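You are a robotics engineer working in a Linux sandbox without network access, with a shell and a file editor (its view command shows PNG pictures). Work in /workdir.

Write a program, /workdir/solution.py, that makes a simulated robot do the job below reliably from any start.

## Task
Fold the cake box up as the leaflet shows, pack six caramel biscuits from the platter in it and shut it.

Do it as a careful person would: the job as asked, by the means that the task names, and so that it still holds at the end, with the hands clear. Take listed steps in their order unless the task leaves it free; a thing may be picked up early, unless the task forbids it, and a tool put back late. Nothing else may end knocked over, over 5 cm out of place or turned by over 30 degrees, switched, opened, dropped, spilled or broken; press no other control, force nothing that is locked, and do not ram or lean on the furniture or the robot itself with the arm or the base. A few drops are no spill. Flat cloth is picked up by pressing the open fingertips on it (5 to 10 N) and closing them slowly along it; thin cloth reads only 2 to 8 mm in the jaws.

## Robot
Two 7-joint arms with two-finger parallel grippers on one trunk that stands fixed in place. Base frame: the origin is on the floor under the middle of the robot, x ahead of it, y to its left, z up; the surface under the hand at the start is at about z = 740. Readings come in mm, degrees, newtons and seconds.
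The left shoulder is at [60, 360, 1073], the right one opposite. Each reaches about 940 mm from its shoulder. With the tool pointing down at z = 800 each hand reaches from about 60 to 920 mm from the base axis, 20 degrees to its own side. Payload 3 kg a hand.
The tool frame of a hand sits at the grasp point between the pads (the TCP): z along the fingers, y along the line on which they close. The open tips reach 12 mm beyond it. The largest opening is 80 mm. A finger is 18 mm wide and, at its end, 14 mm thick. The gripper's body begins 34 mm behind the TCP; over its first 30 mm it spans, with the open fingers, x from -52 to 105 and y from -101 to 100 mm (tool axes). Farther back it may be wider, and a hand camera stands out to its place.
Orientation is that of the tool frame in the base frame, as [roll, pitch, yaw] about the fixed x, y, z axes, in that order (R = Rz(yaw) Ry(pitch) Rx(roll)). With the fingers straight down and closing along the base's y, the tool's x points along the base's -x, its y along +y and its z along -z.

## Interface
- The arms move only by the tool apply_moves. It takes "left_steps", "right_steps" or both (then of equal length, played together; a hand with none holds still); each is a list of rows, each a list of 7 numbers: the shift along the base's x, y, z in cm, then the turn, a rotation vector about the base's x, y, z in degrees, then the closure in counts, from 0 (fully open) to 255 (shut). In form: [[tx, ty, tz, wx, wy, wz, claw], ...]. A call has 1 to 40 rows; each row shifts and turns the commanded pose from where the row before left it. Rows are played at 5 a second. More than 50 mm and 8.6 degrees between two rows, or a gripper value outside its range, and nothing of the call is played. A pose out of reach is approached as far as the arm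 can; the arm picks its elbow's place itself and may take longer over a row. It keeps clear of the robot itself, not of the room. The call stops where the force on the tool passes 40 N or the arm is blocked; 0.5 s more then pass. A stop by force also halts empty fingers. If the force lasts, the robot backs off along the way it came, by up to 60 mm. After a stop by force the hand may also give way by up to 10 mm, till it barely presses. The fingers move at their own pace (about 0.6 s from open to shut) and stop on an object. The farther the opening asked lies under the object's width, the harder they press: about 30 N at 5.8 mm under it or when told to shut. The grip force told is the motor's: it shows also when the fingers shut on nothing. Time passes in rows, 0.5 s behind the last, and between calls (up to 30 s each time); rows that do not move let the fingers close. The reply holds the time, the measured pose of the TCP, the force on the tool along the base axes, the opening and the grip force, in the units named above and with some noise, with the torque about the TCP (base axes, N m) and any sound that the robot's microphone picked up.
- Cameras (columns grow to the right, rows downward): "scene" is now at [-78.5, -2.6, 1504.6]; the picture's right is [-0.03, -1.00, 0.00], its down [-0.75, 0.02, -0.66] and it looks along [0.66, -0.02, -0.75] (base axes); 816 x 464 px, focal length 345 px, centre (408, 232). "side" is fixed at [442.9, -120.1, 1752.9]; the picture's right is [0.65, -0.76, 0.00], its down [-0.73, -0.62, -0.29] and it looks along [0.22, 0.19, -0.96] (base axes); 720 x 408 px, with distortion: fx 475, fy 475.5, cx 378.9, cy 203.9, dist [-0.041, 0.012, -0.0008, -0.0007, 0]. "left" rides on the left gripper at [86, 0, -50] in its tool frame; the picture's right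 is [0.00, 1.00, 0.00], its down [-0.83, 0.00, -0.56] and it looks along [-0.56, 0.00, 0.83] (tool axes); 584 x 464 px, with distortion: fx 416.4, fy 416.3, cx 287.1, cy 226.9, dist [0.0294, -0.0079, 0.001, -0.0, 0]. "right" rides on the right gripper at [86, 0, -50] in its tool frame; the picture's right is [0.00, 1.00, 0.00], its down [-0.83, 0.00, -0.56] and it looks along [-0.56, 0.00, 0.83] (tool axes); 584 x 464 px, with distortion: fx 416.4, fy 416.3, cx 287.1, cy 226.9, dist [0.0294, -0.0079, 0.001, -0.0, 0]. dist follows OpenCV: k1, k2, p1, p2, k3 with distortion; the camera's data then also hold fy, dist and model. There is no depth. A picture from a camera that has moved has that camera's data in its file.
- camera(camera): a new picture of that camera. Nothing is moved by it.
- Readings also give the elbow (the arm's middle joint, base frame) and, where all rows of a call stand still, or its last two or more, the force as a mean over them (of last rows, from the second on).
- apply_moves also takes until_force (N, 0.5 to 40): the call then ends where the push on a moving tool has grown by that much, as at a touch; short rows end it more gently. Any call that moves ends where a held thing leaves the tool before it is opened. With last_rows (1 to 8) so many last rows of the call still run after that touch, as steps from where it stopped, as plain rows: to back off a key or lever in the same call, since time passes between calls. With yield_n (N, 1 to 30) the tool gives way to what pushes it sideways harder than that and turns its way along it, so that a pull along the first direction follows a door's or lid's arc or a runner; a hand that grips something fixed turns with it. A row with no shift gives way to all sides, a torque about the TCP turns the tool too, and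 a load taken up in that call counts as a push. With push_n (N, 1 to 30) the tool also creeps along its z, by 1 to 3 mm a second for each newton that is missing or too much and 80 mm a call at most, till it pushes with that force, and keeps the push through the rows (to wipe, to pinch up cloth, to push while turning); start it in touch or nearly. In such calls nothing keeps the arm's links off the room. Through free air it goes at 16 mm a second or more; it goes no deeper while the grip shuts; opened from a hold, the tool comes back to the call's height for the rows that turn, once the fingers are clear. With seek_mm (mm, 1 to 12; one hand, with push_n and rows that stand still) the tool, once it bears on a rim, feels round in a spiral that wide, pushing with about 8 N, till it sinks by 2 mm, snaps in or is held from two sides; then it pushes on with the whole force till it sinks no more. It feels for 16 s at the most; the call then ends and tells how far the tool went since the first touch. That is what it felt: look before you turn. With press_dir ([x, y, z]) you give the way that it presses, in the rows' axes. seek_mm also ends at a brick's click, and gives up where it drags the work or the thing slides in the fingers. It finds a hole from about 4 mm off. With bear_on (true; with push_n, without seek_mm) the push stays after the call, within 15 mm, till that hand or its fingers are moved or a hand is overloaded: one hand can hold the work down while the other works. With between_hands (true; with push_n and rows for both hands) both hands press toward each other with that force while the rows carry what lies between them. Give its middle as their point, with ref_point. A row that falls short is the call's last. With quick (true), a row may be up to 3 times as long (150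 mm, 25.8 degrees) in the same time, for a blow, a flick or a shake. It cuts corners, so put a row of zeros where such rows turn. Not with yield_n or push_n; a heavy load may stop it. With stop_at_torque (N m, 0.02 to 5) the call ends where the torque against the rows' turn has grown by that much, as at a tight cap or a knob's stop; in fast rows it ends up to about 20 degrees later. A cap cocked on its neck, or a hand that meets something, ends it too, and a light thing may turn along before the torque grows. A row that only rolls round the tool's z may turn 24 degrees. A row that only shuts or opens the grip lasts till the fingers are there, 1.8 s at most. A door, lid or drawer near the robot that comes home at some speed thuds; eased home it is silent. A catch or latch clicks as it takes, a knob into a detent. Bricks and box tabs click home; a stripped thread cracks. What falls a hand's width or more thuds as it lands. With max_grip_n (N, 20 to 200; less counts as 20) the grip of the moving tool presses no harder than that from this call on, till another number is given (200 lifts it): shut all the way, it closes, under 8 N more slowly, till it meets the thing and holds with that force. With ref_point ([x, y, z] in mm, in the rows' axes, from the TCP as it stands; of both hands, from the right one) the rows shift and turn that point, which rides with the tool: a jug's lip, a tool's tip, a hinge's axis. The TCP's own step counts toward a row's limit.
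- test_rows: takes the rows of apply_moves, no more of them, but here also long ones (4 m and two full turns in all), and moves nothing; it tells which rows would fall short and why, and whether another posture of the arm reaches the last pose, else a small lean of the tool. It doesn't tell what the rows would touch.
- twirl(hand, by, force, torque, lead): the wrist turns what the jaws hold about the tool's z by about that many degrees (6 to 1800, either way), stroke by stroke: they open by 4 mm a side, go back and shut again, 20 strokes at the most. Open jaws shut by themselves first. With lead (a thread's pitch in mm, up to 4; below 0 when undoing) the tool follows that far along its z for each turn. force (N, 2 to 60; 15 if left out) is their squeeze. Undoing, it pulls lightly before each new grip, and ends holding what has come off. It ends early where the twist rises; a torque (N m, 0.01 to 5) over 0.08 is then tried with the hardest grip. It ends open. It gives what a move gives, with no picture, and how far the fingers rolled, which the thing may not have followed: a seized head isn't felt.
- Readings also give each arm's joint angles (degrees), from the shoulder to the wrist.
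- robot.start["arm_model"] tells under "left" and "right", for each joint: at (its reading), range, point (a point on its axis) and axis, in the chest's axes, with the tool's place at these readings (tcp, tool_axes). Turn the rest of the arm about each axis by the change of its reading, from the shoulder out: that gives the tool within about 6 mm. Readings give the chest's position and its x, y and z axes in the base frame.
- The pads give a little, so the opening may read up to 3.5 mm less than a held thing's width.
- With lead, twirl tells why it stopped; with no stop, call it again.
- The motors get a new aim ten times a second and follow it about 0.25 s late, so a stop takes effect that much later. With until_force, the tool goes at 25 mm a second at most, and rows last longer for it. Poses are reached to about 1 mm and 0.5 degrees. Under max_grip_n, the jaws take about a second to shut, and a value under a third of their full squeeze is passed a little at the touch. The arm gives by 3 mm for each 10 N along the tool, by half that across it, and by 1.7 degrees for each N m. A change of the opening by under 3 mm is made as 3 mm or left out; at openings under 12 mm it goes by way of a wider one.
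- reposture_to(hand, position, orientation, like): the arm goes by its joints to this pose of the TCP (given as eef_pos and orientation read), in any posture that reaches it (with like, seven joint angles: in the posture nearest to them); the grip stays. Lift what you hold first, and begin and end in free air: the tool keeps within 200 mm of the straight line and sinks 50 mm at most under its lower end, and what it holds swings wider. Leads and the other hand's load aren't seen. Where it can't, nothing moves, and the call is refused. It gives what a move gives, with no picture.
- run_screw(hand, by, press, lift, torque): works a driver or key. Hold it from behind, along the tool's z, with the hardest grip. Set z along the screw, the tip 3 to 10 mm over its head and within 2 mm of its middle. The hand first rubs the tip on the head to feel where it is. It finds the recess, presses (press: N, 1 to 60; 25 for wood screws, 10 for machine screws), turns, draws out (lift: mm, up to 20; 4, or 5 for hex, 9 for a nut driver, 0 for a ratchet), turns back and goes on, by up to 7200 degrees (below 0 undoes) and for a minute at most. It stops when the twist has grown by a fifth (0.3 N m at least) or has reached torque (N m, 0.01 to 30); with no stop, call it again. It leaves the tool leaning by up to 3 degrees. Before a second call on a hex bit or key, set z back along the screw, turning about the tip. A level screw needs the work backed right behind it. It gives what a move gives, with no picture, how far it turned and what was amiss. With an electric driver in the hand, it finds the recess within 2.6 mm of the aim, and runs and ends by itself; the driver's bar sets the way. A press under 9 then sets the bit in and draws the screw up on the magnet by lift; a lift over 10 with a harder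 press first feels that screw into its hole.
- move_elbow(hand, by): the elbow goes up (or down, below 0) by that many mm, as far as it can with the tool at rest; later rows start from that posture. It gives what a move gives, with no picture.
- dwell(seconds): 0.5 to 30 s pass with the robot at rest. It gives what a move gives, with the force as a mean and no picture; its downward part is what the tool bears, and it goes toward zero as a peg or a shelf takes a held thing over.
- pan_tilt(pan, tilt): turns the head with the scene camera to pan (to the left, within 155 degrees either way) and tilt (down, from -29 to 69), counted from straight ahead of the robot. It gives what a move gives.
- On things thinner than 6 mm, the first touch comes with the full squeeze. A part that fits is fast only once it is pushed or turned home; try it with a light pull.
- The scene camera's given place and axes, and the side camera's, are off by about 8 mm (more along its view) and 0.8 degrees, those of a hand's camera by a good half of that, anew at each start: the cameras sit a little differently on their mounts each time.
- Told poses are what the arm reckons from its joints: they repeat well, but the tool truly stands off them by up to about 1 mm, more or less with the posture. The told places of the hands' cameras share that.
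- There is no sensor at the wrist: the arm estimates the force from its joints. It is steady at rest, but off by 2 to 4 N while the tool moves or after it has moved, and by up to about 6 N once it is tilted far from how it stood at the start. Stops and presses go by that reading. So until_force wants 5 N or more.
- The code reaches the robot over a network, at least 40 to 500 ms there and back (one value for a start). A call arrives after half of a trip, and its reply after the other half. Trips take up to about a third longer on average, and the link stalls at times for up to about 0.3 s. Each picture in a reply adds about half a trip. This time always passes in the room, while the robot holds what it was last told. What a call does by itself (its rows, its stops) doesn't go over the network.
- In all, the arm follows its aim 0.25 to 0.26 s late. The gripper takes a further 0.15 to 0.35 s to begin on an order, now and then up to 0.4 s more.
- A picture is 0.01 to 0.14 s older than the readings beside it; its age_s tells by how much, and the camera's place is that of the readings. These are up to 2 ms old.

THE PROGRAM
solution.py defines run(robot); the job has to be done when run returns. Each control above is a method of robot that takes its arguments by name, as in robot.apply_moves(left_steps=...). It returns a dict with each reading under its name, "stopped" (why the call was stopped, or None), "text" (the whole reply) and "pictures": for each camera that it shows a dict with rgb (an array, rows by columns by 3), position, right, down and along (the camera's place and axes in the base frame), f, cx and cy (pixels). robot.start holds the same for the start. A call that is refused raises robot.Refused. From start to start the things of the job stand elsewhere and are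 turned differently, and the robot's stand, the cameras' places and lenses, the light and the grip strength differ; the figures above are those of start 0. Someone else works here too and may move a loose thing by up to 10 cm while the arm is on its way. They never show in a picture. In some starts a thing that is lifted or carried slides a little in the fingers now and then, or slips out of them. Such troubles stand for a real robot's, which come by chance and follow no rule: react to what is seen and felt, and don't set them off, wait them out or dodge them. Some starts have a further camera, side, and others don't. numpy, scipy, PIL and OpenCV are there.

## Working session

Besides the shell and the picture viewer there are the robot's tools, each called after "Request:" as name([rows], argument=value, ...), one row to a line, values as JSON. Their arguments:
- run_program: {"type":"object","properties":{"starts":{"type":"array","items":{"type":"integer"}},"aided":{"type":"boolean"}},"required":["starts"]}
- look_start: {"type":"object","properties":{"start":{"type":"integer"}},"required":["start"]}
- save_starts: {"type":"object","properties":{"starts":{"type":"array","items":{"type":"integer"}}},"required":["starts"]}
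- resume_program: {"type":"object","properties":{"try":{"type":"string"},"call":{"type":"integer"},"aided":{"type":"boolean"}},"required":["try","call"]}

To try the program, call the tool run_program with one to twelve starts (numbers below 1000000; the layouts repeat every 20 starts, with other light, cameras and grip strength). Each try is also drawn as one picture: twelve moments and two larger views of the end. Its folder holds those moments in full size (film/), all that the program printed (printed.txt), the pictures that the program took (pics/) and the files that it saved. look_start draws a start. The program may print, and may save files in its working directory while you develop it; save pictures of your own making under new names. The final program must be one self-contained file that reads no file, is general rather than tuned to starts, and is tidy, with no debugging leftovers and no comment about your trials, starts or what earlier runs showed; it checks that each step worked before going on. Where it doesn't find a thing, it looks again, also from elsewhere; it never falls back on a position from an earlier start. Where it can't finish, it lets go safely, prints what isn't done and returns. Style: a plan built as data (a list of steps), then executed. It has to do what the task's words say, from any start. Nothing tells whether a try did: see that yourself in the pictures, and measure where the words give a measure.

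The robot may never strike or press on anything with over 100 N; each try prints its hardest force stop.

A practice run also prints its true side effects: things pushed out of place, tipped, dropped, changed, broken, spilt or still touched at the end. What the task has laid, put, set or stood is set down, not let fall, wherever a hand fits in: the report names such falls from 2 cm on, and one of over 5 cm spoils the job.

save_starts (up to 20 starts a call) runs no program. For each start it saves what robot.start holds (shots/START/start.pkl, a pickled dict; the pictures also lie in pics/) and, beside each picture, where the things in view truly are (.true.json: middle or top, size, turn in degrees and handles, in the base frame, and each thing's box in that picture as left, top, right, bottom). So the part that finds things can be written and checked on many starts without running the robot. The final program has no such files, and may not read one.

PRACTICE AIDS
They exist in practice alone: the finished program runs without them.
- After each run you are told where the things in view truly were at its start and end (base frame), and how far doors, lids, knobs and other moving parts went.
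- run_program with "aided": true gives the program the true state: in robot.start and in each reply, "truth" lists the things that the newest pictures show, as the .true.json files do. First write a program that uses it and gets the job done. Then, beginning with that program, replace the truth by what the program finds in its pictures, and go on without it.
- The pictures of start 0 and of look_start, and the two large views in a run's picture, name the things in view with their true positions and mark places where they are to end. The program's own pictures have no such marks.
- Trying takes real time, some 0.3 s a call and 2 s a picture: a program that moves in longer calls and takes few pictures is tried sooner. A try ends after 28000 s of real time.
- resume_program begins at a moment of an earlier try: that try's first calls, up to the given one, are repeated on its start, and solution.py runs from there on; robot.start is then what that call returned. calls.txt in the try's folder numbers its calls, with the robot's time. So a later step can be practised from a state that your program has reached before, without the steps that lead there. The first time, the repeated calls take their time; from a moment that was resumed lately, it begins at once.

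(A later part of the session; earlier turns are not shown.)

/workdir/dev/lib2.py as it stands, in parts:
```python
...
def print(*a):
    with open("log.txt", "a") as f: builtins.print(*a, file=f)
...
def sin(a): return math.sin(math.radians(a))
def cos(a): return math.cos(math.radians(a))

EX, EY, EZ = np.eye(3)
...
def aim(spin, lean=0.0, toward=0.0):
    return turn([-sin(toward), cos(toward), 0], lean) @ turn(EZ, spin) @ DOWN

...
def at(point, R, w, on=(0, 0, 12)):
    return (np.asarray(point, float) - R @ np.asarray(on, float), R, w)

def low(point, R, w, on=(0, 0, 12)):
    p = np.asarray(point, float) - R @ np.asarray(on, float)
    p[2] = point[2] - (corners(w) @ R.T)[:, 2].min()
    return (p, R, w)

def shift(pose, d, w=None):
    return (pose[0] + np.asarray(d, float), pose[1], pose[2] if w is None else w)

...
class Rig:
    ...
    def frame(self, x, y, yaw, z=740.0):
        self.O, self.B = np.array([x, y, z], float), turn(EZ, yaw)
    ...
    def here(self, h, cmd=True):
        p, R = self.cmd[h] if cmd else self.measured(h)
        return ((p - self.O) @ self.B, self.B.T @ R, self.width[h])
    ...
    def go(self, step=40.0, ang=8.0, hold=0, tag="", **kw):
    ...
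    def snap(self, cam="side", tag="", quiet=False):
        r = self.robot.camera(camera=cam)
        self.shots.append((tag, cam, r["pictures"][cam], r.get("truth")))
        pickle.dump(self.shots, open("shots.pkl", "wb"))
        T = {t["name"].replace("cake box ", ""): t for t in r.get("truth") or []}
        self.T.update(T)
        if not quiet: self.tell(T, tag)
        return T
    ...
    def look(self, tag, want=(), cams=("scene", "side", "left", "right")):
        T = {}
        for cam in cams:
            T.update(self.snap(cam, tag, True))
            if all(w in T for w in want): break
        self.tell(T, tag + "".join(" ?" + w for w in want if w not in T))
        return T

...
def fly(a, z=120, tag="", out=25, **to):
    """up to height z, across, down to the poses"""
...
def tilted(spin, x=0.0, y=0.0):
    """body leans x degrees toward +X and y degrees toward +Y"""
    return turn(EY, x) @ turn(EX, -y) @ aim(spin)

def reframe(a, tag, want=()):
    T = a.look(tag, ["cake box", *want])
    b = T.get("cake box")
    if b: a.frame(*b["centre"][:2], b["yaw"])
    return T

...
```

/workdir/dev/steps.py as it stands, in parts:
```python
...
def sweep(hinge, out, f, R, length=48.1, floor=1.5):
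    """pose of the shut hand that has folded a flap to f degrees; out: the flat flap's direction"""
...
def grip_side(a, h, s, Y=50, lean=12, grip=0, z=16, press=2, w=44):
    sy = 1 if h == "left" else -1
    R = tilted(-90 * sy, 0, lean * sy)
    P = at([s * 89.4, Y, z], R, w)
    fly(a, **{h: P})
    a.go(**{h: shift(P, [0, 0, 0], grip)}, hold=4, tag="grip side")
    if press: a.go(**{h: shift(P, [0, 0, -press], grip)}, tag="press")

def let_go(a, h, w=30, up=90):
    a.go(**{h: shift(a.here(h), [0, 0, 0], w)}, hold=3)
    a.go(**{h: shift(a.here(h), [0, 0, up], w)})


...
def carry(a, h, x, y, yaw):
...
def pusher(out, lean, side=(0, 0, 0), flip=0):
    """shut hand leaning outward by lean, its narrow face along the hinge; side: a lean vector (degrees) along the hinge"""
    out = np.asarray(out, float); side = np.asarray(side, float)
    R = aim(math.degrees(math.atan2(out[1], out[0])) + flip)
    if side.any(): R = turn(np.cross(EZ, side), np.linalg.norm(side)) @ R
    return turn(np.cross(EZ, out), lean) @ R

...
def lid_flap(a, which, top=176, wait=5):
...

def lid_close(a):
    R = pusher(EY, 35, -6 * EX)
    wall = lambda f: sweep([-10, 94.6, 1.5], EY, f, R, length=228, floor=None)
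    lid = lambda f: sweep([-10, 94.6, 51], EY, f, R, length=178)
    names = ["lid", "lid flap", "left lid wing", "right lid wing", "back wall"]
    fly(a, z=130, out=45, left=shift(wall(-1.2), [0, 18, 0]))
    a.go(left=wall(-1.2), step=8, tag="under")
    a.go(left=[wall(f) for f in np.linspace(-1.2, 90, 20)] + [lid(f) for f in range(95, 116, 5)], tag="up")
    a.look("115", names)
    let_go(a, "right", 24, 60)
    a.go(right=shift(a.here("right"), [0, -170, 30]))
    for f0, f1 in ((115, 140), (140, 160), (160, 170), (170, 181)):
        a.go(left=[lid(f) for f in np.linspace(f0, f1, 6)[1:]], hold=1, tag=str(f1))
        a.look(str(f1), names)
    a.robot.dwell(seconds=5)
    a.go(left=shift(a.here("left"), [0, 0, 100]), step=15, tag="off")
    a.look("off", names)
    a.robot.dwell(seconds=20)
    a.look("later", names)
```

View /workdir/runs/030_start0/film.png

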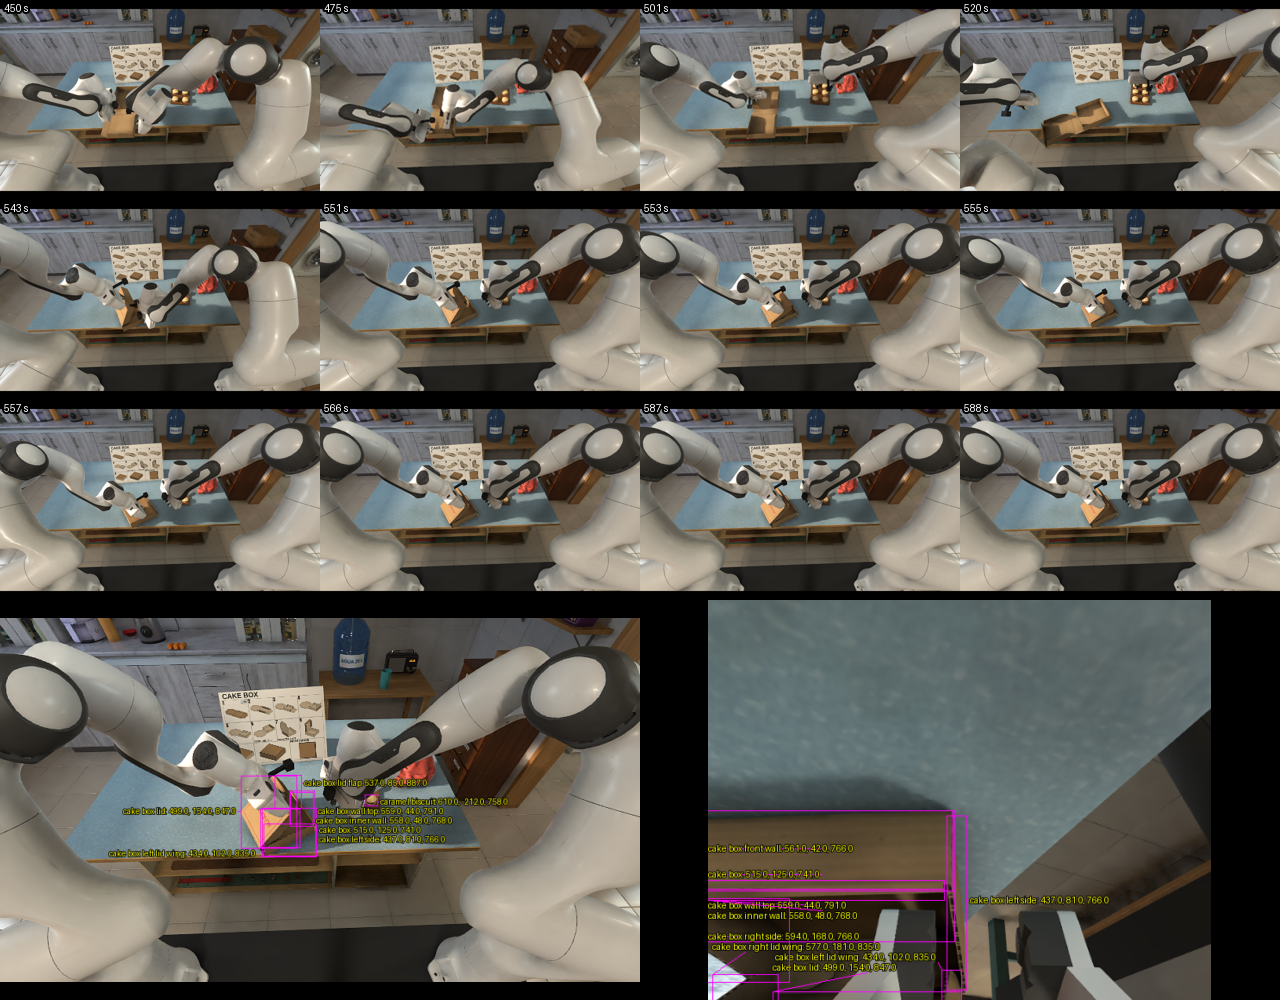

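```bash
cd /workdir && for r in 026 027 028 029; do echo == $r; head -2 runs/${r}_start0/calls.txt; cut -c1-190 runs/${r}_start0/log.txt | head -30; done; grep -n "" runs/028_start0/calls.txt | sed -n '184,222p' | cut -d: -f2 | tr '\n' ';'
```

```text
== 026
1 2.8 s apply_moves
2 3.0 s camera
   swing right 4.4s miss 0 e 0.6 dq 2 z 162 95 120 [  2.  30.  55. 150.  19. -22. -62.] [  2.  30.  55. 149.  21. -22. -63.] None
[380] : R(-148,289,8) e(-0.6,-0.2,35.1)/0.3 F(-3,-1,-1) w0 s23 ['right hand out of reach, approached as far as the arm can: row 5 (row 5: joint 6 at its end (1 is at the shoulder); short by 
[381] under: R(-135,289,-8) e(-12.7,0.1,19.7)/0.4 F(-2,1,-2) w0 s22 ['right hand out of reach, approached as far as the arm can: row 4 (row 4: joint 6 at its end (1 is at the shoulder); shor
[382] lid top: R(-127,288,-19) e(-4.6,197.7,-179.7)/0.5 F(-0,-1,-2) w0 s23 ['right hand out of reach, approached as far as the arm can: row 1 (row 1: joint 6 at its end (1 is at the shoulder
    top ?back wall | front wall 90; inner wall 99; f.back ear 86; f.side 90; wall top 80 | box ([632.0, 231.0, 741.0], 90.0, 0)
    rest ?lid | back wall 13; front wall 90; inner wall 99; n.lid wing 8; n.side 89; f.back ear 86; f.side 92; wall top 80 | box ([632.0, 231.0, 743.0], 90.0, 1)
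[396] flatten: R(-30,205,12) e(0.1,0.3,0.9)/0.0 F(-1,1,-1) w0 s24 
[398] hold: R(-31,205,5) e(1.1,-1.2,7.2)/0.2 F(-3,1,12) w0 s24 
    flat | front wall 90; inner wall 99; n.back ear 87; n.lid wing 8; f.side 90; wall top 80 | box ([632.0, 231.0, 741.0], 90.0, 0)
    free ?back wall | front wall 90; inner wall 99; n.back ear 87; n.lid wing 8; f.back ear 86; f.side 90; wall top 80 | box ([632.0, 231.0, 742.0], 90.0, 0)
   swing right 4.0s miss 0 e 0.5 dq 4 z 220 195 220 [120. -27. -65. 156. -80.  29. -54.] [117. -24. -61. 156. -77.  26. -54.] None
   swing right 4.4s miss 0 e 0.8 dq 2 z 159 77 140 [ 17.  30.  57. 130. -95.  43. -28.] [ 19.  29.  56. 130. -95.  42. -28.] None
-50 -20 30 25 True
-50 -20 40 25 True
-50 -10 40 25 True
   swing right 1.4s miss 0 e 0.6 dq 3 z 140 124 139 [  12.   53.   74.  127. -102.   80.  -36.] [  13.   49.   72.  127. -100.   77.  -36.] None
-50 -10 40 50 True
   REFUSED right [238.5 181.  878.5] it found no way there; nothing moved
-50 0 45 50 False
-50 -30 40 50 True
== 027
1 2.8 s apply_moves
2 3.0 s camera
   swing right 4.2s miss 0 e 0.6 dq 2 z 162 102 120 [  29.   33.   51.  127. -101.   55.  -34.] [  31.   32.   49.  127. -100.   54.  -33.] None
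[380] : R(-38,382,-16) e(-0.6,0.1,16.8)/0.3 F(-1,-1,-1) w0 s31 ["right hand out of reach, approached as far as the arm can: row 5 (row 5: the arm would meet the robot's body; short by 17.0 m
[381] under: R(-37,360,-33) e(0.2,-0.0,0.0)/0.4 F(-1,1,-2) w0 s31 
[387] lid top CLEAR 3 fore/body@25: R(-37,128,254) e(2.9,58.2,-1.3)/1.0 F(-3,16,-5) w0 s20 ['right hand out of reach, approached as far as the arm can: row 25 (row 25: the arm would meet the
    top ?back wall | front wall 90; inner wall 99; lid 14; lid flap -12; f.back ear 89; f.front ear 90; f.side 91; wall top 80 | box ([637.0, 233.0, 743.0], 92.0, 1)
[392]  CLEAR 3 fore/body@1: R(-36,431,162) e(1.0,51.3,-44.8)/0.4 F(-1,-1,-2) w0 s19 ['right hand out of reach, approached as far as the arm can: row 21 (row 21: the arm would meet the other 
    rest ?lid | back wall 18; front wall 90; inner wall 99; n.front ear 90; n.side 89; f.back ear 86; f.side 91; wall top 80 | box ([632.0, 231.0, 742.0], 90.0, 0)
[394] : R(-36,431,162) e(0.2,-0.1,-49.2)/0.1 F(-1,-1,-2) w0 s19 ['right hand out of reach, approached as far as the arm can: row 1 (row 1: the arm would meet the other arm; short by 25.0 mm 
[400] flatten: R(-30,204,11) e(0.4,-0.0,0.0)/0.1 F(-0,-1,0) w0 s24 
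[402] hold: R(-31,205,5) e(1.0,-0.8,7.0)/0.3 F(-2,0,14) w0 s24 
    flat | front wall 90; inner wall 99; n.back ear 87; f.side 90; wall top 80 | box ([632.0, 232.0, 741.0], 90.0, 0)
    free ?back wall | front wall 90; inner wall 99; n.back ear 87; f.back ear 86; f.side 90; wall top 80 | box ([632.0, 232.0, 742.0], 90.0, 0)
[407] flatten: R(-30,205,12) e(0.0,0.6,0.7)/0.1 F(-1,1,-1) w0 s24 
[410] hold: R(-31,206,5) e(1.3,-0.6,6.8)/0.3 F(-2,1,13) w0 s24 
    free ?back wall | front wall 90; inner wall 99; n.back ear 87; n.side 89; f.back ear 86; f.side 90; wall top 80 | box ([632.0, 231.0, 742.0], 90.0, 0)
== 028
1 2.8 s apply_moves
2 3.0 s camera
[377] carry: L(89,-57,15) e(-0.1,0.1,-1.9)/0.1 F(-1,1,1) w3 s4 
    start | front wall 90; inner wall 99; n.side 90; f.back ear 86; f.front ear 90; f.side 90; wall top 80 | box ([650.0, 230.0, 741.0], 90.0, 0)
   swing left 4.5s miss 0 e 0.9 dq 0 z 115 46 120 [ -83.   40.   82.  152.  -58.   36. -132.] [ -84.   40.   82.  152.  -58.   36. -132.] None
[391] hold: L(35,199,4) e(-1.0,-1.4,6.6)/0.2 F(1,-2,22) w0 s37 
[397] under: R(-32,360,-20) e(-0.4,-0.5,0.5)/0.3 F(-3,0,-0) w0 s27 
[404] top CLEAR 18 body/cam@27: R(-34,296,15) e(0.8,1.7,1.6)/0.2 F(-1,4,2) w0 s25 
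    top | n.back ear 86; lid flap 168; f.back ear 86; f.side 90 | box ([651.0, 232.0, 742.0], 91.0, 0)
[414]  CLEAR 18 body/cam@0: R(-35,347,87) e(-0.2,-0.3,-0.4)/0.2 F(-1,1,-1) w0 s23 
    rest | n.back ear 86; lid flap 100; f.back ear 86; f.side 90 | box ([650.0, 233.0, 741.0], 91.0, 0)
[424] hold: L(40,206,5) e(-0.8,-1.4,7.4)/0.4 F(-2,0,23) w0 s35 
[432] under: R(-124,277,-20) e(0.1,-0.6,0.1)/0.1 F(-2,-1,-1) w0 s56 
[439] top: R(-58,277,12) e(-0.9,-1.0,2.9)/0.3 F(-9,-1,5) w0 s40 
    top | n.back ear 86; n.lid wing 166; lid flap 100; f.back ear 86; f.side 90 | box ([648.0, 229.0, 742.0], 90.0, 0)
    rest | n.back ear 86; n.lid wing 98; lid flap 100; f.back ear 86; f.side 90 | box ([648.0, 229.0, 741.0], 90.0, 0)
[457]  CLEAR 8 block/block@0: R(-41,205,15) e(-0.9,0.2,0.4)/0.2 F(-1,1,-1) w0 s38 
[460] hold: R(-42,205,5) e(1.3,-1.9,10.1)/0.4 F(-2,1,16) w0 s37 
[466] under: L(124,278,-21) e(-0.1,-0.3,0.0)/0.2 F(1,-2,-0) w0 s42 
[471] top: L(84,279,27) e(26.5,0.7,17.7)/0.7 F(2,-1,-1) w0 s42 ['stopped in row 22 (right hand): the force on the tool passed its limit at 41 N (the readings are from after the stop); the co
    top | n.back ear 86; n.lid wing 98; n.side 89; lid flap 99; f.back ear 86; f.lid wing 38 | box ([648.0, 242.0, 761.0], 95.0, 12)
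    rest | n.back ear 86; n.lid wing 98; n.side 89; lid flap 99; f.back ear 86; f.lid wing 25 | box ([651.0, 236.0, 741.0], 99.0, 0)
   swing left 2.9s miss 0 e 1.0 dq 0 z 200 180 212 [-116.   24.   93.  138.  -34.   48.   10.] [-115.   24.   93.  138.  -33.   49.   10.] None
    end ?lid flap | n.back ear 86; n.lid wing 98; n.side 89; f.back ear 86; f.front ear 90; f.lid wing 25; f.side 90 | box ([651.0, 236.0, 741.0], 99.0, 0)
== 029
1 2.8 s apply_moves
2 3.0 s camera
[466] hold: R(-23,198,5) e(3.3,-2.4,13.3)/0.6 F(-1,-1,24) w0 s38 
[468] under: L(124,278,-20) e(-0.3,0.4,0.1)/0.3 F(1,-0,0) w0 s42 
[476] top: L(58,278,12) e(0.7,-0.2,2.1)/0.4 F(6,1,6) w0 s40 
    top | n.back ear 86; n.lid wing 98; n.side 89; lid flap 100; f.back ear 86; f.lid wing 171 | box ([647.0, 231.0, 742.0], 90.0, 0)
    rest | n.back ear 86; n.lid wing 98; n.side 89; lid flap 100; f.back ear 86; f.lid wing 101 | box ([645.0, 230.0, 741.0], 90.0, 0)
   swing left 2.8s miss 0 e 0.8 dq 3 z 120 82 120 [-51.  32.  52. 128. -56.  29.  43.] [-48.  31.  49. 128. -53.  28.  41.] None
[501] grip side: L(89,21,16) e(0.1,0.7,-0.1)/0.3 F(1,-1,1) w3 s23 
[506] carry: L(-10,86,19) e(0.3,0.0,-0.0)/0.6 F(1,-1,-0) w3 s44 
[510] carry: L(83,-19,22) e(0.0,1.0,-0.2)/0.3 F(-0,2,-0) w3 s45 
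    carried | n.lid wing 98; lid flap 99; f.front ear 90; f.lid wing 101; wall top 80 | box ([464.0, 160.0, 741.0], 0.0, 0)
[528] grip side: R(90,-50,16) e(0.1,-0.4,0.2)/0.5 F(0,-0,1) w3 s25 
[528] press: R(90,-50,16) e(0.3,-0.2,3.2)/0.5 F(-1,-2,6) w3 s25 
   REFUSED left [351.3 456.6 860. ] it found no way there; nothing moved
[532] : L(-73,305,138) e(35.1,10.3,165.3)/30.8 F(2,0,0) w0 s28 ["left hand out of reach, approached as far as the arm can: row 12 (row 12: the arm would meet the robot's body; short by 9.0 m
[534] under: L(-75,303,119) e(11.5,8.6,145.8)/27.1 F(3,2,0) w0 s23 ["left hand out of reach, approached as far as the arm can: row 3 (row 3: the arm would meet the robot's body; short by 4.0
[535] lid top: L(-75,303,119) e(11.5,200.1,-45.6)/27.1 F(3,1,0) w0 s23 ["left hand out of reach, approached as far as the arm can: row 1 (row 1: the arm would meet the robot's body; short by
    top ?back wall | front wall 90; inner wall 99; n.lid wing 98; n.side 89; lid flap 99; f.back ear 86; f.front ear 90; f.side 90; wall top 80 | box ([464.0, 160.0, 742.0], 0.0, 0)
[539] down: L(-74,484,-5) e(36.9,193.8,-152.6)/26.9 F(-2,-2,11) w2 s29 ['stopped in row 16 (left hand): the force on the tool passed its limit at 40 N (the readings are from after the stop);
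    rest ?lid | front wall 90; n.back ear 86; n.side 89; lid flap 99; f.back ear 86; f.side 90; wall top 80 | box ([464.0, 160.0, 742.0], 0.0, 0)
[556] up: L(-1,16,197) e(-0.5,0.8,0.1)/0.3 F(-1,2,2) w0 s34 
    120 ?lid ?lid flap ?left lid wing | front wall 90; inner wall 99; n.back ear 86; n.side 89; f.back ear 86; f.lid wing 101; f.side 90; wall top 80 | box ([464.0, 160.0, 742.0], 0.0, 0)
[564] 140: L(-1,-31,159) e(-0.5,0.3,0.5)/0.3 F(0,1,3) w0 s35 
    140 ?lid ?lid flap ?left lid wing ?right lid wing | front wall 90; inner wall 99; n.back ear 86; n.side 89; f.back ear 86; f.side 90; wall top 80 | box ([464.0, 160.0, 741.0], 0.0, 0)
[566] 160: L(-1,-59,113) e(-0.9,0.5,0.4)/0.3 F(0,1,1) w0 s38 
    160 ?lid ?lid flap ?left lid wing ?right lid wing | front wall 90; inner wall 99; n.back ear 86; n.side 89; f.back ear 86; f.side 90; wall top 80 | box ([464.0, 160.0, 741.0], 0.0, 0)
[569] 170: L(-1,-67,86) e(-0.9,1.3,0.2)/0.3 F(0,1,1) w0 s40 
    170 ?lid ?lid flap ?left lid wing ?right lid wing | front wall 90; inner wall 99; n.back ear 86; n.side 89; f.back ear 86; f.side 90; wall top 80 | box ([464.0, 160.0, 741.0], 0.0, 0)
[571] 181: L(-1,-71,56) e(-0.5,0.7,0.2)/0.3 F(0,2,2) w0 s42 
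    181 ?lid ?lid flap ?left lid wing ?right lid wing | front wall 90; inner wall 99; n.back ear 86; n.side 89; f.back ear 86; f.side 90; wall top 80 | box ([464.0, 160.0, 741.0], 0.0, 0)
[580] off: L(-0,-71,156) e(-0.4,0.9,0.2)/0.2 F(-0,0,2) w0 s35 
184 370.9 s apply_moves;185 372.9 s apply_moves;186 373.7 s apply_moves;187 377.0 s apply_moves;188 377.8 s apply_moves;189 379.7 s apply_moves;190 380.9 s apply_moves;191 381.0 s camera;192 385.4 s reposture_to;193 386.6 s apply_moves;194 388.0 s apply_moves;195 389.7 s apply_moves;196 390.7 s apply_moves;197 394.8 s reposture_to;198 396.2 s apply_moves;199 397.2 s apply_moves;200 404.4 s apply_moves;201 410.0 s dwell;202 410.1 s camera;203 413.7 s apply_moves;204 414.9 s apply_moves;205 415.0 s camera;206 416.7 s apply_moves;207 419.5 s reposture_to;208 420.9 s apply_moves;209 422.6 s apply_moves;210 423.6 s apply_moves;211 429.0 s reposture_to;212 430.5 s apply_moves;213 431.5 s apply_moves;214 438.7 s apply_moves;215 444.3 s dwell;216 444.4 s camera;217 448.7 s apply_moves;218 450.0 s apply_moves;219 450.1 s camera;220 451.0 s apply_moves;221 455.2 s reposture_to;222 456.7 s apply_moves;
```

```bash
cd /workdir && ls v start0/pics runs/030_start0 runs/030_start0/pics | head -80; cat dev/sheet.py dev/vis.py dev/edges.py dev/reach.py dev/L
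```

```text
runs/030_start0:
calls.txt
film
film.png
log.txt
pics
printed.txt
shots.pkl
solution.py

runs/030_start0/pics:
302_scene.json
302_scene.png
312_scene.json
312_scene.png
313_side.json
313_side.png
314_left.json
314_left.png
315_right.json
315_right.png
320_scene.json
320_scene.png
322_scene.json
322_scene.png
323_side.json
323_side.png
325_scene.json
325_scene.png
326_side.json
326_side.png
327_left.json
327_left.png
328_right.json
328_right.png
330_scene.json
330_scene.png
331_side.json
331_side.png
332_left.json
332_left.png
333_right.json
333_right.png
336_scene.json
336_scene.png
337_side.json
337_side.png
338_left.json
338_left.png
340_scene.json
340_scene.png
341_side.json
341_side.png
342_left.json
342_left.png
343_right.json
343_right.png

start0/pics:
000_left.json
000_left.png
000_right.json
000_right.png
000_scene.json
000_scene.png
000_side.json
000_side.png

v:
a.png
blank.png
hand.png
hand2.png
leaf.png
o_base.png
o_lid.png
orthos.png
scenes_a.png
scenes_b.png
scenes_c.png
import sys, pickle, glob, numpy as np, cv2
run=sorted(glob.glob('/workdir/runs/*'))[-1] if len(sys.argv)<2 or sys.argv[1]=='-' else sorted(glob.glob('/workdir/runs/'+sys.argv[1]+'*'))[0]
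s=pickle.load(open(run+'/shots.pkl','rb'))
sel=eval(sys.argv[2]) if len(sys.argv)>2 else range(len(s))
cols=int(sys.argv[3]) if len(sys.argv)>3 else 4
W=int(sys.argv[4]) if len(sys.argv)>4 else 400; H=int(W*464/584)
ims=[]
for k in sel:
    tag,cam,pic=s[k][:3]
    im=pic['rgb']
    if cam in('left','right') and pic['down'][2]>0: im=im[::-1,::-1]
    if cam=='scene': im=im[130:362,230:522]
    im=cv2.resize(np.ascontiguousarray(im),(W,H),interpolation=cv2.INTER_AREA if im.shape[1]>W else cv2.INTER_CUBIC)
    cv2.putText(im,f'{k} {cam} {tag}',(4,H-8),0,0.55,(255,255,0),2); ims.append(im)
while len(ims)%cols: ims.append(np.zeros_like(ims[0]))
cv2.imwrite('/workdir/v/sheet.png',np.vstack([np.hstack(ims[i:i+cols]) for i in range(0,len(ims),cols)])[...,::-1])
import numpy as np, cv2, pickle, json
def project(pic, P):
    d = np.asarray(P, float) - pic["position"]
    z = d @ pic["along"]; x = d @ pic["right"] / z; y = d @ pic["down"] / z
    if "dist" in pic:
        k1, k2, p1, p2, k3 = pic["dist"]
        r2 = x * x + y * y; g = 1 + k1 * r2 + k2 * r2 ** 2 + k3 * r2 ** 3
        x, y = x * g + 2 * p1 * x * y + p2 * (r2 + 2 * x * x), y * g + p1 * (r2 + 2 * y * y) + 2 * p2 * x * y
    return np.stack([pic["f"] * x + pic["cx"], pic.get("fy", pic["f"]) * y + pic["cy"]], -1)
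def ortho(pic, origin, ex, ey, w, h, s):
    u, v = np.meshgrid(np.arange(int(w * s)) / s, np.arange(int(h * s)) / s)
    P = np.asarray(origin) + u[..., None] * np.asarray(ex) + v[..., None] * np.asarray(ey)
    q = project(pic, P).astype(np.float32)
    return cv2.remap(pic["rgb"], q[..., 0], q[..., 1], cv2.INTER_CUBIC)
import pickle,sys,numpy as np,cv2
sys.path.insert(0,'dev'); from vis import *
ims=[]
for s in range(20):
    st=pickle.load(open(f'shots/{s}/start.pkl','rb')); pic={k:(np.array(v) if isinstance(v,list) else v) for k,v in st['pictures']['scene'].items()}
    o=ortho(pic,[1150,950,740],[0,-1,0],[-1,0,0],1600,950,0.25)
    f=o.astype(float)+1; b=np.log(f[...,2]/f[...,0]); ref=np.median(b[90:150,50:330]); 
    m=(b>ref-0.2)&(f.sum(2)>150)
    ys,xs=[],[]
    for u in range(60,340,3):
        col=np.convolve(m[:,u],np.ones(4),'same')>=4; i=np.nonzero(col[140:215])[0]
        if len(i): ys.append(950-u*4); xs.append(1150-(i.max()+140+1.5)*4)
    ys,xs=np.array(ys),np.array(xs); best=None
    rng=np.random.default_rng(0)
    for _ in range(400):
        i,j=rng.choice(len(ys),2,replace=False); k=(xs[i]-xs[j])/(ys[i]-ys[j]); r=np.abs(xs-xs[i]-k*(ys-ys[i]))<4
        if abs(k)<.3 and (best is None or r.sum()>best.sum()): best=r
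    k,c=np.polyfit(ys[best],xs[best],1)
    print(s,f'edge x(y=0)={c:.0f} x(200)={c+200*k:.0f} yaw={-np.degrees(np.arctan(k)):.1f}',best.sum())
    cv2.putText(o,str(s),(5,20),0,.7,(255,255,0),2); ims.append(o)
cv2.imwrite('v/orthos.png',np.vstack([np.hstack(ims[i:i+4]) for i in range(0,20,4)])[...,::-1])
import sys; sys.path.insert(0,'/workdir/dev')
from lib2 import *
from builtins import print
st=pickle.load(open('/workdir/shots/0/start.pkl','rb'))
ARM={h:Arm(st,h) for h in HANDS}
def scan(name,h,tip,R,outs=(-20,0,25,50,70)):
    A=ARM[h]; s=f"{name:10s} {h[0]} {np.round(tip).astype(int)}"
    for out in outs:
        q,e=A.solve(np.array(tip,float)-12*R[:,2],R,out); J=A.forward(q)[2]
        m=np.minimum(q-A.range[:,0],A.range[:,1]-q)
        s+=f" | {A.swivel(J):.0f}: "+(f"X{e:.0f}" if e>1 else f"q{m.argmin()+1} {m.min():.0f}")
    print(s,'wr',J[4].round())
#!/bin/bash
cat $(ls -d /workdir/runs/* | tail -1)/log.txt | cut -c1-${1:-170}
```

View /workdir/v/leaf.png

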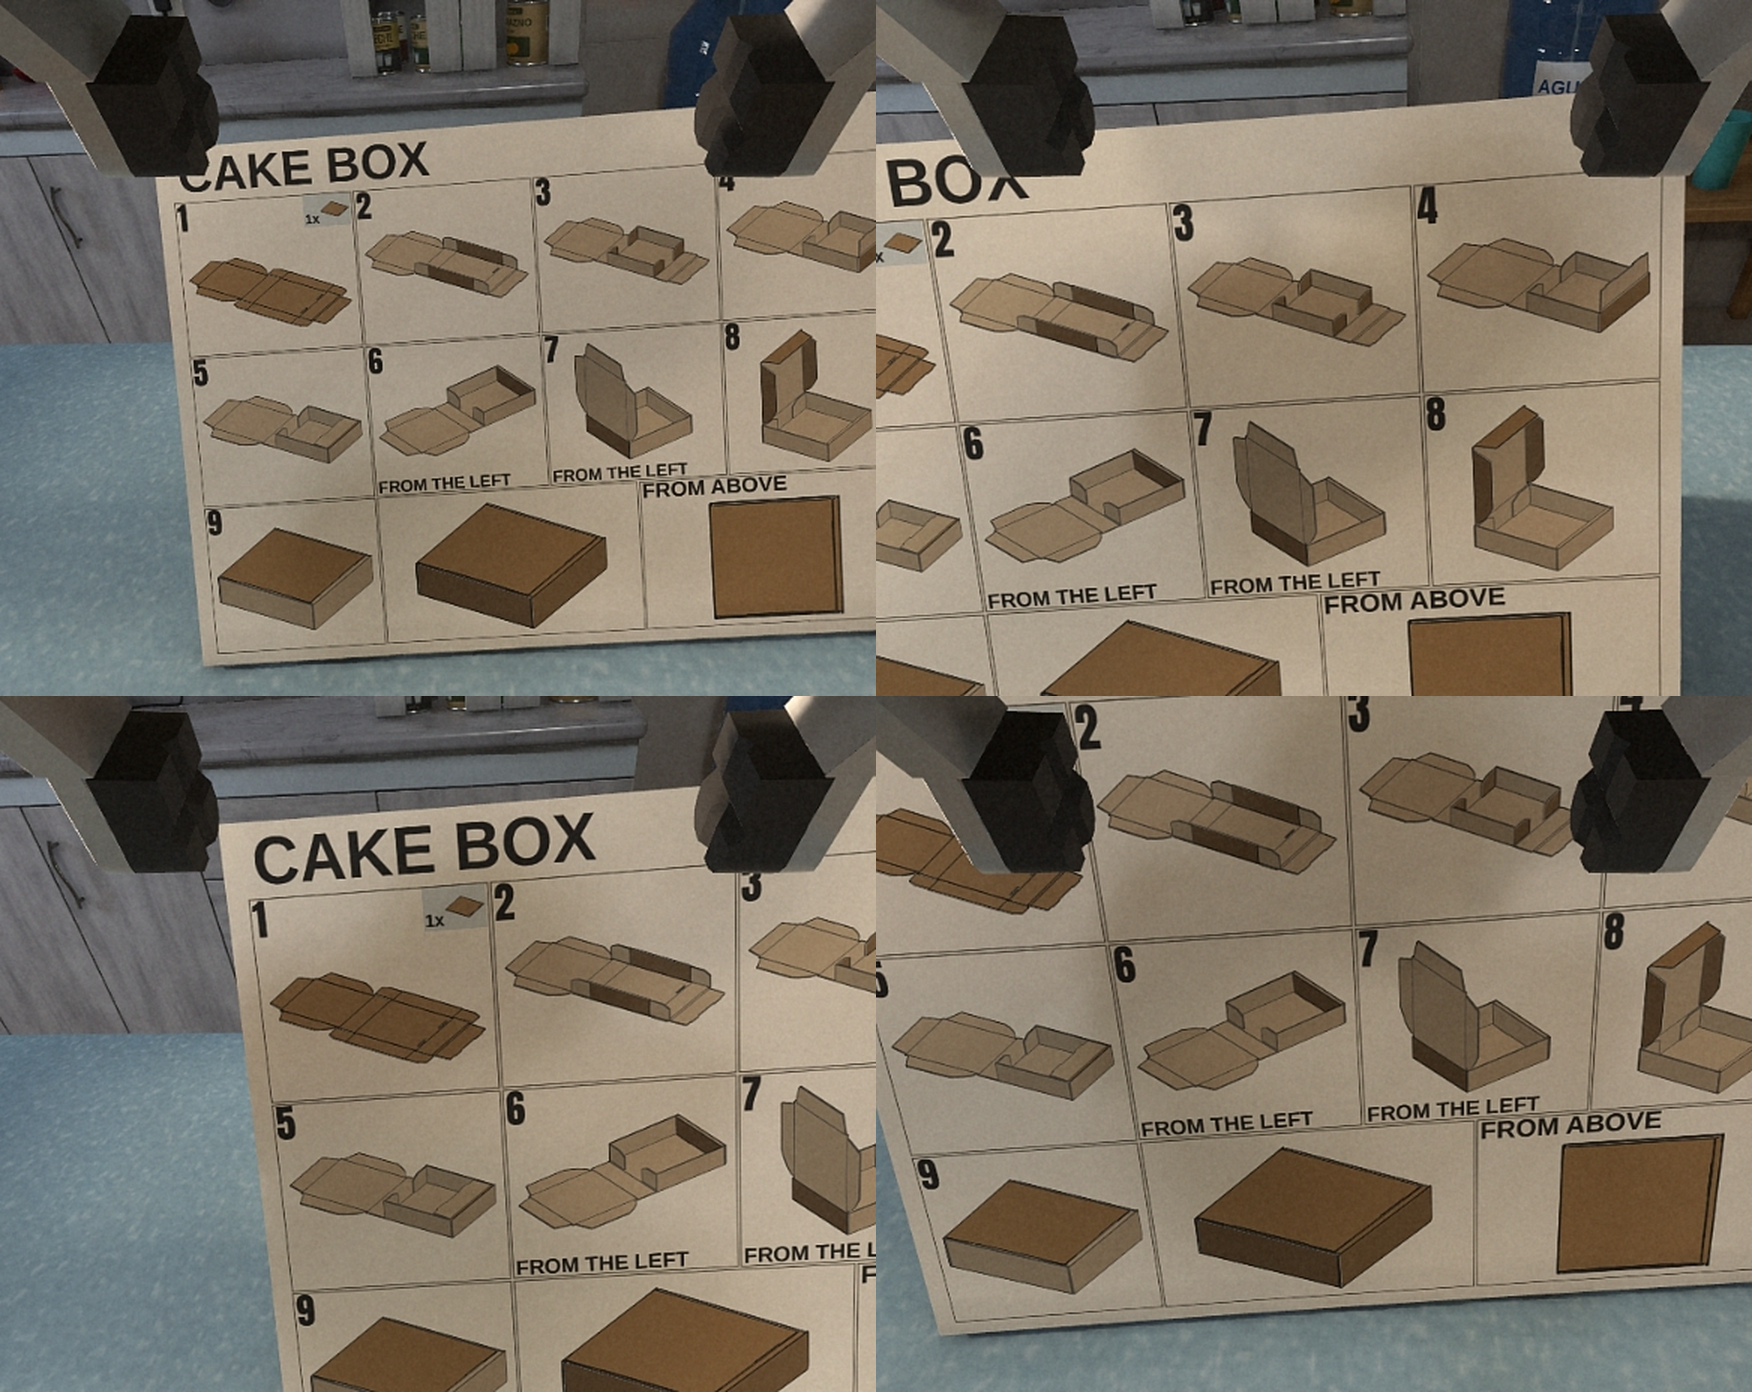

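```bash
cd /workdir && python3 - <<'E'
import re
s=open('dev/steps.py').read()
s=s[:s.index('def lid_close')]
s+='''
def pack(a):
    spots = [(x, y) for y in (55, 5, -45) for x in (34, -34)]
    r = a.robot.camera(camera="scene"); B = [t["centre"] for t in r["truth"] if "biscuit" in t["name"]]
    r = a.robot.camera(camera="side"); B += [t["centre"] for t in r["truth"] if "biscuit" in t["name"] and t["centre"] not in B]
    print("biscuits", B)
    R = aim(90)
    for (x, y), b in zip(spots, sorted(B, key=lambda b: -b[1])):
        p = (np.array(b) - a.O) @ a.B
        fly(a, z=110, right=at([p[0], p[1], 8 + 6], R, 62))
        a.go(right=shift(a.here("right"), [0, 0, 0], 40), hold=3, tag="grip", max_grip_n=20)
        print(a.last["right_gripper_force"], a.last["right_width"])
        a.go(right=[at([p[0], p[1], 68], R, 40), at([x, y, 68], R, 40)], step=25, tag="over")
        a.go(right=at([x, y, 9.5], R, 40), step=12, tag="down")
        a.go(right=at([x, y, 9.5], R, 52), hold=3)
        a.go(right=at([x, y, 80], R, 52), step=20)
    a.go(right=at([0, -60, 150], R, 52), max_grip_n=200)
    r = a.robot.camera(camera="side")
    print([((np.array(t["centre"]) - a.O) @ a.B).round().tolist() for t in r["truth"] if "biscuit" in t["name"]])
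    a.snap("right", "packed")

LID = ["lid", "lid flap", "left lid wing", "right lid wing", "back wall"]
def lid_over(a, top=155):
    R = pusher(EY, 35, -6 * EX)
    wall = lambda f: sweep([-10, 94.6, 1.5], EY, f, R, length=228, floor=None)
    lid = lambda f: sweep([-10, 94.6, 51], EY, f, R, length=178)
    fly(a, z=130, out=45, left=shift(wall(-1.2), [0, 18, 0]))
    a.go(left=wall(-1.2), step=8, tag="under")
    a.go(left=[wall(f) for f in np.linspace(-1.2, 90, 20)] + [lid(f) for f in range(95, 116, 5)], tag="up")
    a.look("115", LID)
    let_go(a, "right", 24, 60)
    a.go(right=shift(a.here("right"), [0, -170, 30]))
    a.go(left=[lid(f) for f in np.linspace(115, top, 9)[1:]], hold=1, tag="top")
    a.robot.dwell(seconds=8)
    a.look("top", LID)
    a.go(left=[lid(f) for f in np.linspace(top, 105, 11)] + [shift(lid(105), [0, 80, 0])])
    reframe(a, "free", LID)

def vee(th, fold, a=35.0, b=16.0, X=0.0):
    d, n = np.array([0, -cos(th), sin(th)]), np.array([0, sin(th), cos(th)])
    C = np.array([X, 94.6, 51]) + 177.4 * d
    A = C - a * d + 1.5 * n
    B = C + b * (d * cos(fold) - n * sin(fold)) + 1.5 * (n * cos(fold) + d * sin(fold))
    R = tilted(0, 0, math.degrees(math.atan2(B[2] - A[2], A[1] - B[1])))
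    return at((A + B) / 2, R, float(np.linalg.norm(A - B)))
'''
open('dev/steps.py','w').write(s)
E
cat dev/lib2.py dev/steps.py > solution.py; cat >> solution.py <<'E'
def run(robot):
    a = Rig(robot)
    a.frame(650, 230, 90)
    try:
        lid_flap(a, "flap", 105, 0)
        lid_flap(a, -1, 172)
        lid_flap(a, 1, 172)
        fly(a, z=200, right=low([-300, -50, 200], aim(-30), 0))
        grip_side(a, "left", 1, Y=20, press=0)
        carry(a, "left", 490, 200, 25)
        carry(a, "left", 490, 170, 25)
        a.go(left=shift(a.here("left"), [0, 0, -5]))
        let_go(a, "left")
        fly(a, z=200, left=low([60, 330, 200], aim(-30), 0))
        reframe(a, "carried")
        pack(a)
        reframe(a, "packed")
        grip_side(a, "right", -1, Y=-50, press=0, z=30, w=30)
        lid_over(a)
    except SystemExit: pass
E
grep -n "def run" -A22 runs/029_start0/solution.py | head -30
```

```text
527:def run(robot):
528-    a = Rig(robot)
529-    a.frame(648, 229, 90)
530-    lid_flap(a, 1)
531-    fly(a, z=200, right=low([-400, 100, 200], aim(-90), 80))
532-    grip_side(a, "left", 1, Y=20, press=0)
533-    carry(a, "left", 470, 200, 0)
534-    carry(a, "left", 464, 160, 0)
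535-    a.go(left=shift(a.here("left"), [0, 0, -4]))
536-    let_go(a, "left")
537-    fly(a, z=200, left=low([0, 330, 200], aim(-90), 0))
538-    reframe(a, "carried")
539-    grip_side(a, "right", 1, Y=-50, press=3)
540-    lid_hook(a, 86)
541-    lid_close(a)
```

```bash
cd /workdir && sed -i 's/right=low(\[-300, -50, 200\], aim(-30), 0)/right=low([-400, 100, 200], aim(-90), 80)/' solution.py && tail -18 solution.py | head -8
```

```text
    a.frame(650, 230, 90)
    try:
        lid_flap(a, "flap", 105, 0)
        lid_flap(a, -1, 172)
        lid_flap(a, 1, 172)
        fly(a, z=200, right=low([-400, 100, 200], aim(-90), 80))
        grip_side(a, "left", 1, Y=20, press=0)
        carry(a, "left", 490, 200, 25)
```

Request:
resume_program(try="028_start0", call=191, aided=true)

```text
start 0: the program ran to its end; ended at 667 s after 149 calls; force stops 0; side effects: none; picture: runs/031_start0/film.png
truly, at the start (base frame, mm): cake box middle [527.0, 110.0, 741.0], turned -3.0 degrees; caramel biscuit middle [764.0, -233.0, 758.0], turned 82.0 degrees; cake box inside top [527.0, 112.0, 743.0], turned -3.0 degrees; caramel biscuit middle [775.0, -158.0, 758.0], turned 122.0 degrees; caramel biscuit middle [687.0, -223.0, 758.0], turned 162.0 degrees; caramel biscuit middle [698.0, -147.0, 758.0], turned -158.0 degrees; caramel biscuit middle [610.0, -212.0, 758.0], turned -118.0 degrees; caramel biscuit middle [621.0, -136.0, 758.0], turned -78.0 degrees; cake box right back ear middle [648.0, 222.0, 741.0], turned to 0.0 degrees (shut 90.0, open 0.0); cake box right side middle [641.0, 103.0, 741.0], turned to 0.0 degrees (shut 90.0, open 0.0); cake box right lid wing middle [645.0, 340.0, 741.0], turned to 0.0 degrees (shut 90.0,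 open 0.0); cake box back wall middle [534.0, 229.0, 741.0], turned to -0.0 degrees (shut 90.0, open 0.0); cake box lid middle [541.0, 343.0, 741.0], turned to 0.0 degrees (shut 90.0, open 0.0); cake box inner wall middle [516.0, -64.0, 741.0], turned to 0.0 degrees (shut 90.0, open 0.0); cake box leaflet middle [947.0, 155.0, 873.0], turned -84.0 degrees; cake box wall top middle [518.0, -37.0, 741.0], turned to -0.0 degrees (shut 90.0, open 0.0)
truly, at the end (base frame, mm): cake box middle [491.0, 169.0, 741.0], turned 25.0 degrees; caramel biscuit middle [449.0, 212.0, 753.0], turned -86.0 degrees; cake box inside top [491.0, 171.0, 743.0], turned 25.0 degrees; caramel biscuit middle [409.0, 192.0, 753.0], turned -157.0 degrees; caramel biscuit middle [469.0, 169.0, 753.0], turned 122.0 degrees; caramel biscuit middle [429.0, 148.0, 753.0], turned -117.0 degrees; caramel biscuit middle [502.0, 127.0, 753.0], turned 160.0 degrees; caramel biscuit middle [463.0, 106.0, 753.0], turned 83.0 degrees; cake box wall top middle [530.0, 86.0, 791.0], turned to 80.4 degrees (shut 90.0, open 0.0); cake box front wall middle [532.0, 83.0, 766.0], turned to 89.5 degrees (shut 90.0, open 0.0); cake box inner wall middle [529.0, 90.0, 768.0], turned to 98.6 degrees (shut 90.0, open 0.0); cake box left back ear middle [396.0, 227.0, 766.0], turned to 87.0 degrees (shut 90.0, open 0.0); cake box right back ear middle [508.0, 280.0, 766.0], turned to 85.7 degrees (shut 90.0, open 0.0); cake box back wall middle [441.0, 277.0, 747.0], turned to 12.7 degrees (shut 90.0, open 0.0); cake box left lid wing middle [316.0, 348.0, 766.0], turned to 95.3 degrees (shut 90.0, open 0.0); cake box lid middle [393.0, 379.0, 747.0], turned to -16.2 degrees (shut 90.0, open 0.0)
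truly, parts that move: cake box right back ear turns from 90 (shut) to 0 (open) degrees: 0 at the start, 0 to 85.8 on the way, 85.7 at the end; cake box right side turns from 90 (shut) to 0 (open) degrees: 0 at the start, 0 to 90 on the way, 89.9 at the end; cake box right lid wing turns from 90 (shut) to 0 (open) degrees: 0 at the start, 0 to 166.3 on the way, 98.3 at the end; cake box back wall turns from 90 (shut) to 0 (open) degrees: -0 at the start, -0 to 12.8 on the way, 12.7 at the end; cake box lid turns from 90 (shut) to 0 (open) degrees: 0 at the start, -49.7 to 0.1 on the way, -16.2 at the end; cake box inner wall turns from 90 (shut) to 0 (open) degrees: 0 at the start, 0 to 98.7 on the way, 98.6 at the end; cake box wall top turns from 90 (shut) to 0 (open) degrees: -0 at the start, -0 to 80.4 on the way, 80.4 at the end; cake box right front ear turns from 90 (shut) to 0 (open) degrees: 89.6 at the start, 89.6 to 89.6 on the way, 89.6 at the end
```

```bash
cd /workdir && dev/L 200; tail -3 runs/031*/calls.txt; cat runs/031*/printed.txt | tail
```

```text
   swing left 4.1s miss 0 e 0.6 dq 1 z 130 56 130 [ -86.   40.   85.  153.  -56.   37. -133.] [ -86.   41.   85.  153.  -56.   38. -133.] None
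[397] hold: L(35,199,3) e(-0.4,-2.4,8.1)/0.5 F(3,-3,24) w0 s36 
[399] under: R(-32,361,-20) e(-0.1,0.3,0.1)/0.4 F(-1,-0,-1) w0 s28 
[406] top: R(-35,325,31) e(-0.3,1.7,-0.4)/0.4 F(-1,3,-4) w0 s25 
    top | n.back ear 86; lid flap 100; f.back ear 86; f.side 90 | box ([651.0, 232.0, 743.0], 91.0, 1)
    rest | n.back ear 86; lid flap 53; f.back ear 86; f.side 90 | box ([650.0, 232.0, 741.0], 91.0, 0)
   swing right 4.8s miss 0 e 0.4 dq 3 z 96 80 100 [ -3.  37.  60. 138.  55.  -8.  76.] [ -4.  38.  60. 138.  52.  -8.  79.] None
[425] hold: L(22,199,5) e(-0.6,-1.6,7.2)/0.3 F(-0,-2,23) w0 s34 
[427] under: R(-125,278,-21) e(-0.5,0.0,-0.2)/0.3 F(-2,-1,-2) w0 s50 
[434] top: R(-59,277,14) e(-1.1,-1.1,2.8)/0.5 F(-7,0,6) w0 s38 
    top | n.back ear 86; n.lid wing 162; lid flap 53; f.back ear 86; f.side 90 | box ([648.0, 229.0, 742.0], 90.0, 0)
    rest | n.back ear 86; n.lid wing 96; lid flap 53; f.back ear 86; f.side 90 | box ([648.0, 229.0, 741.0], 90.0, 0)
[460] hold: R(-23,199,5) e(2.6,-1.5,12.1)/0.8 F(-1,3,22) w0 s37 
[462] under: L(124,278,-21) e(-0.5,0.3,-0.6)/0.4 F(2,-1,1) w0 s41 
[469] top: L(59,278,13) e(1.1,0.2,1.9)/0.6 F(8,0,5) w0 s39 
    top | n.back ear 86; n.lid wing 96; n.side 89; lid flap 53; f.back ear 86; f.lid wing 166 | box ([648.0, 230.0, 742.0], 90.0, 0)
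    rest | n.back ear 86; n.lid wing 96; n.side 89; lid flap 52; f.back ear 86; f.lid wing 98 | box ([647.0, 230.0, 741.0], 91.0, 0)
   swing left 3.6s miss 0 e 1.0 dq 3 z 120 83 120 [-51.  32.  52. 128. -56.  29.  44.] [-48.  31.  49. 129. -53.  27.  42.] None
[495] grip side: L(89,20,16) e(-0.6,0.1,-0.1)/0.3 F(1,-1,0) w3 s23 
[501] carry: L(27,83,18) e(0.0,-0.8,-0.5)/0.2 F(1,-1,-0) w3 s37 
[504] carry: L(77,-8,21) e(0.3,-0.4,-0.5)/0.2 F(2,2,-0) w3 s37 
    carried | n.lid wing 95; lid flap 52; f.back ear 86; f.lid wing 98; wall top 80 | box ([491.0, 170.0, 741.0], 25.0, 0)
biscuits [[764.0, -233.0, 758.0], [775.0, -158.0, 758.0], [687.0, -223.0, 758.0], [698.0, -147.0, 758.0], [610.0, -212.0, 758.0], [621.0, -136.0, 758.0]]
[524] grip: R(-12,-333,14) e(-0.1,-0.5,0.1)/0.4 F(0,-1,1) w44 s25 
17.0 44.2
[529] over: R(33,54,67) e(-1.1,-1.0,-0.8)/0.2 F(0,-1,-1) w44 s32 
[531] down: R(33,54,10) e(-1.5,-1.0,0.5)/0.3 F(-1,0,-2) w44 s33 
[543] grip: R(54,-375,13) e(0.0,-0.2,-1.1)/0.3 F(-0,-2,0) w44 s25 
18.0 44.2
[548] over: R(-34,54,67) e(-0.3,-1.0,-1.1)/0.4 F(1,-2,0) w44 s26 
[549] down: R(-34,55,8) e(-0.0,-0.4,-1.2)/0.4 F(-1,-0,0) w44 s27 
[562] grip: R(119,-418,14) e(0.0,-0.1,-0.2)/0.4 F(-0,-1,1) w44 s25 
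17.4 43.9
[567] over: R(35,5,67) e(0.8,-0.0,-0.6)/0.4 F(-0,0,-1) w44 s25 
[568] down: R(34,6,10) e(0.0,1.0,0.0)/0.4 F(-0,-0,0) w44 s25 
[580] grip: R(-54,-396,13) e(-0.8,0.0,-0.9)/0.3 F(1,-0,0) w44 s25 
17.5 43.6
[584] over: R(-33,5,68) e(0.5,-0.2,-0.4)/0.3 F(-1,-1,-0) w44 s31 
[586] down: R(-34,6,10) e(0.2,0.6,0.1)/0.3 F(0,-1,-1) w44 s31 
[597] grip: R(11,-439,14) e(-0.1,0.4,0.2)/0.2 F(-0,0,-0) w44 s25 
16.9 43.6
[602] over: R(35,-45,68) e(0.7,-0.3,0.2)/0.1 F(-0,-1,-0) w44 s28 
[603] down: R(34,-45,10) e(0.3,0.2,0.4)/0.1 F(0,-1,1) w44 s28 
[616] grip: R(76,-482,14) e(-0.9,-1.0,-0.1)/0.4 F(1,-1,0) w44 s26 
17.6 43.9
[621] over: R(-35,-47,68) e(-0.7,-1.6,0.4)/0.2 F(1,-0,0) w44 s23 
[622] down: R(-35,-46,10) e(-1.2,-1.4,0.3)/0.1 F(-0,-0,2) w44 s23 
[[32.0, 55.0, 13.0], [-34.0, 55.0, 13.0], [33.0, 5.0, 13.0], [-34.0, 6.0, 13.0], [34.0, -46.0, 13.0], [-36.0, -46.0, 13.0]]
    packed | front wall 90; inner wall 99; n.back ear 86; n.side 89; lid flap 52; f.front ear 90; f.side 90; wall top 80 | box ([491.0, 170.0, 741.0], 25.0, 0)
    packed | front wall 90; inner wall 99; n.back ear 86; n.side 89; lid flap 52; f.front ear 90; f.side 90; wall top 80 | box ([491.0, 170.0, 741.0], 25.0, 0)
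[633] grip side: R(-88,-50,29) e(1.0,-0.5,-0.5)/0.3 F(0,-1,0) w3 s25 
   swing left 4.2s miss 10 e 0.6 dq 7 z 213 125 125 [-105.   30.   54.  145. -159.  -28. -136.] [ -99.   27.   46.  144. -152.  -32. -143.] None
[640] under: L(-8,331,-18) e(0.2,7.5,2.0)/1.0 F(-0,17,14) w0 s24 
[646] up: L(-10,31,203) e(-0.1,0.2,-1.1)/0.2 F(1,0,0) w0 s13 
    115 ?lid ?lid flap ?left lid wing ?right lid wing | back wall 13; front wall 90; inner wall 99; n.back ear 87; n.side 90; f.back ear 86; f.front ear 90; f.side 90; wall top 80 | box ([491.0, 169.0
[654] top: L(-9,-53,125) e(0.6,0.4,-0.5)/0.2 F(2,0,2) w0 s22 
    top ?lid ?lid flap ?left lid wing ?right lid wing | back wall 13; front wall 90; inner wall 99; n.back ear 87; n.side 90; f.back ear 86; f.side 90; wall top 80 | box ([491.0, 169.0, 741.0], 25.0, 
    free ?lid flap ?right lid wing | back wall 13; front wall 90; inner wall 99; n.back ear 87; n.lid wing 95; lid -16; f.back ear 86; wall top 80 | box ([491.0, 169.0, 741.0], 25.0, 0)
338 667.0 s camera
339 667.2 s camera
340 667.3 s camera
```

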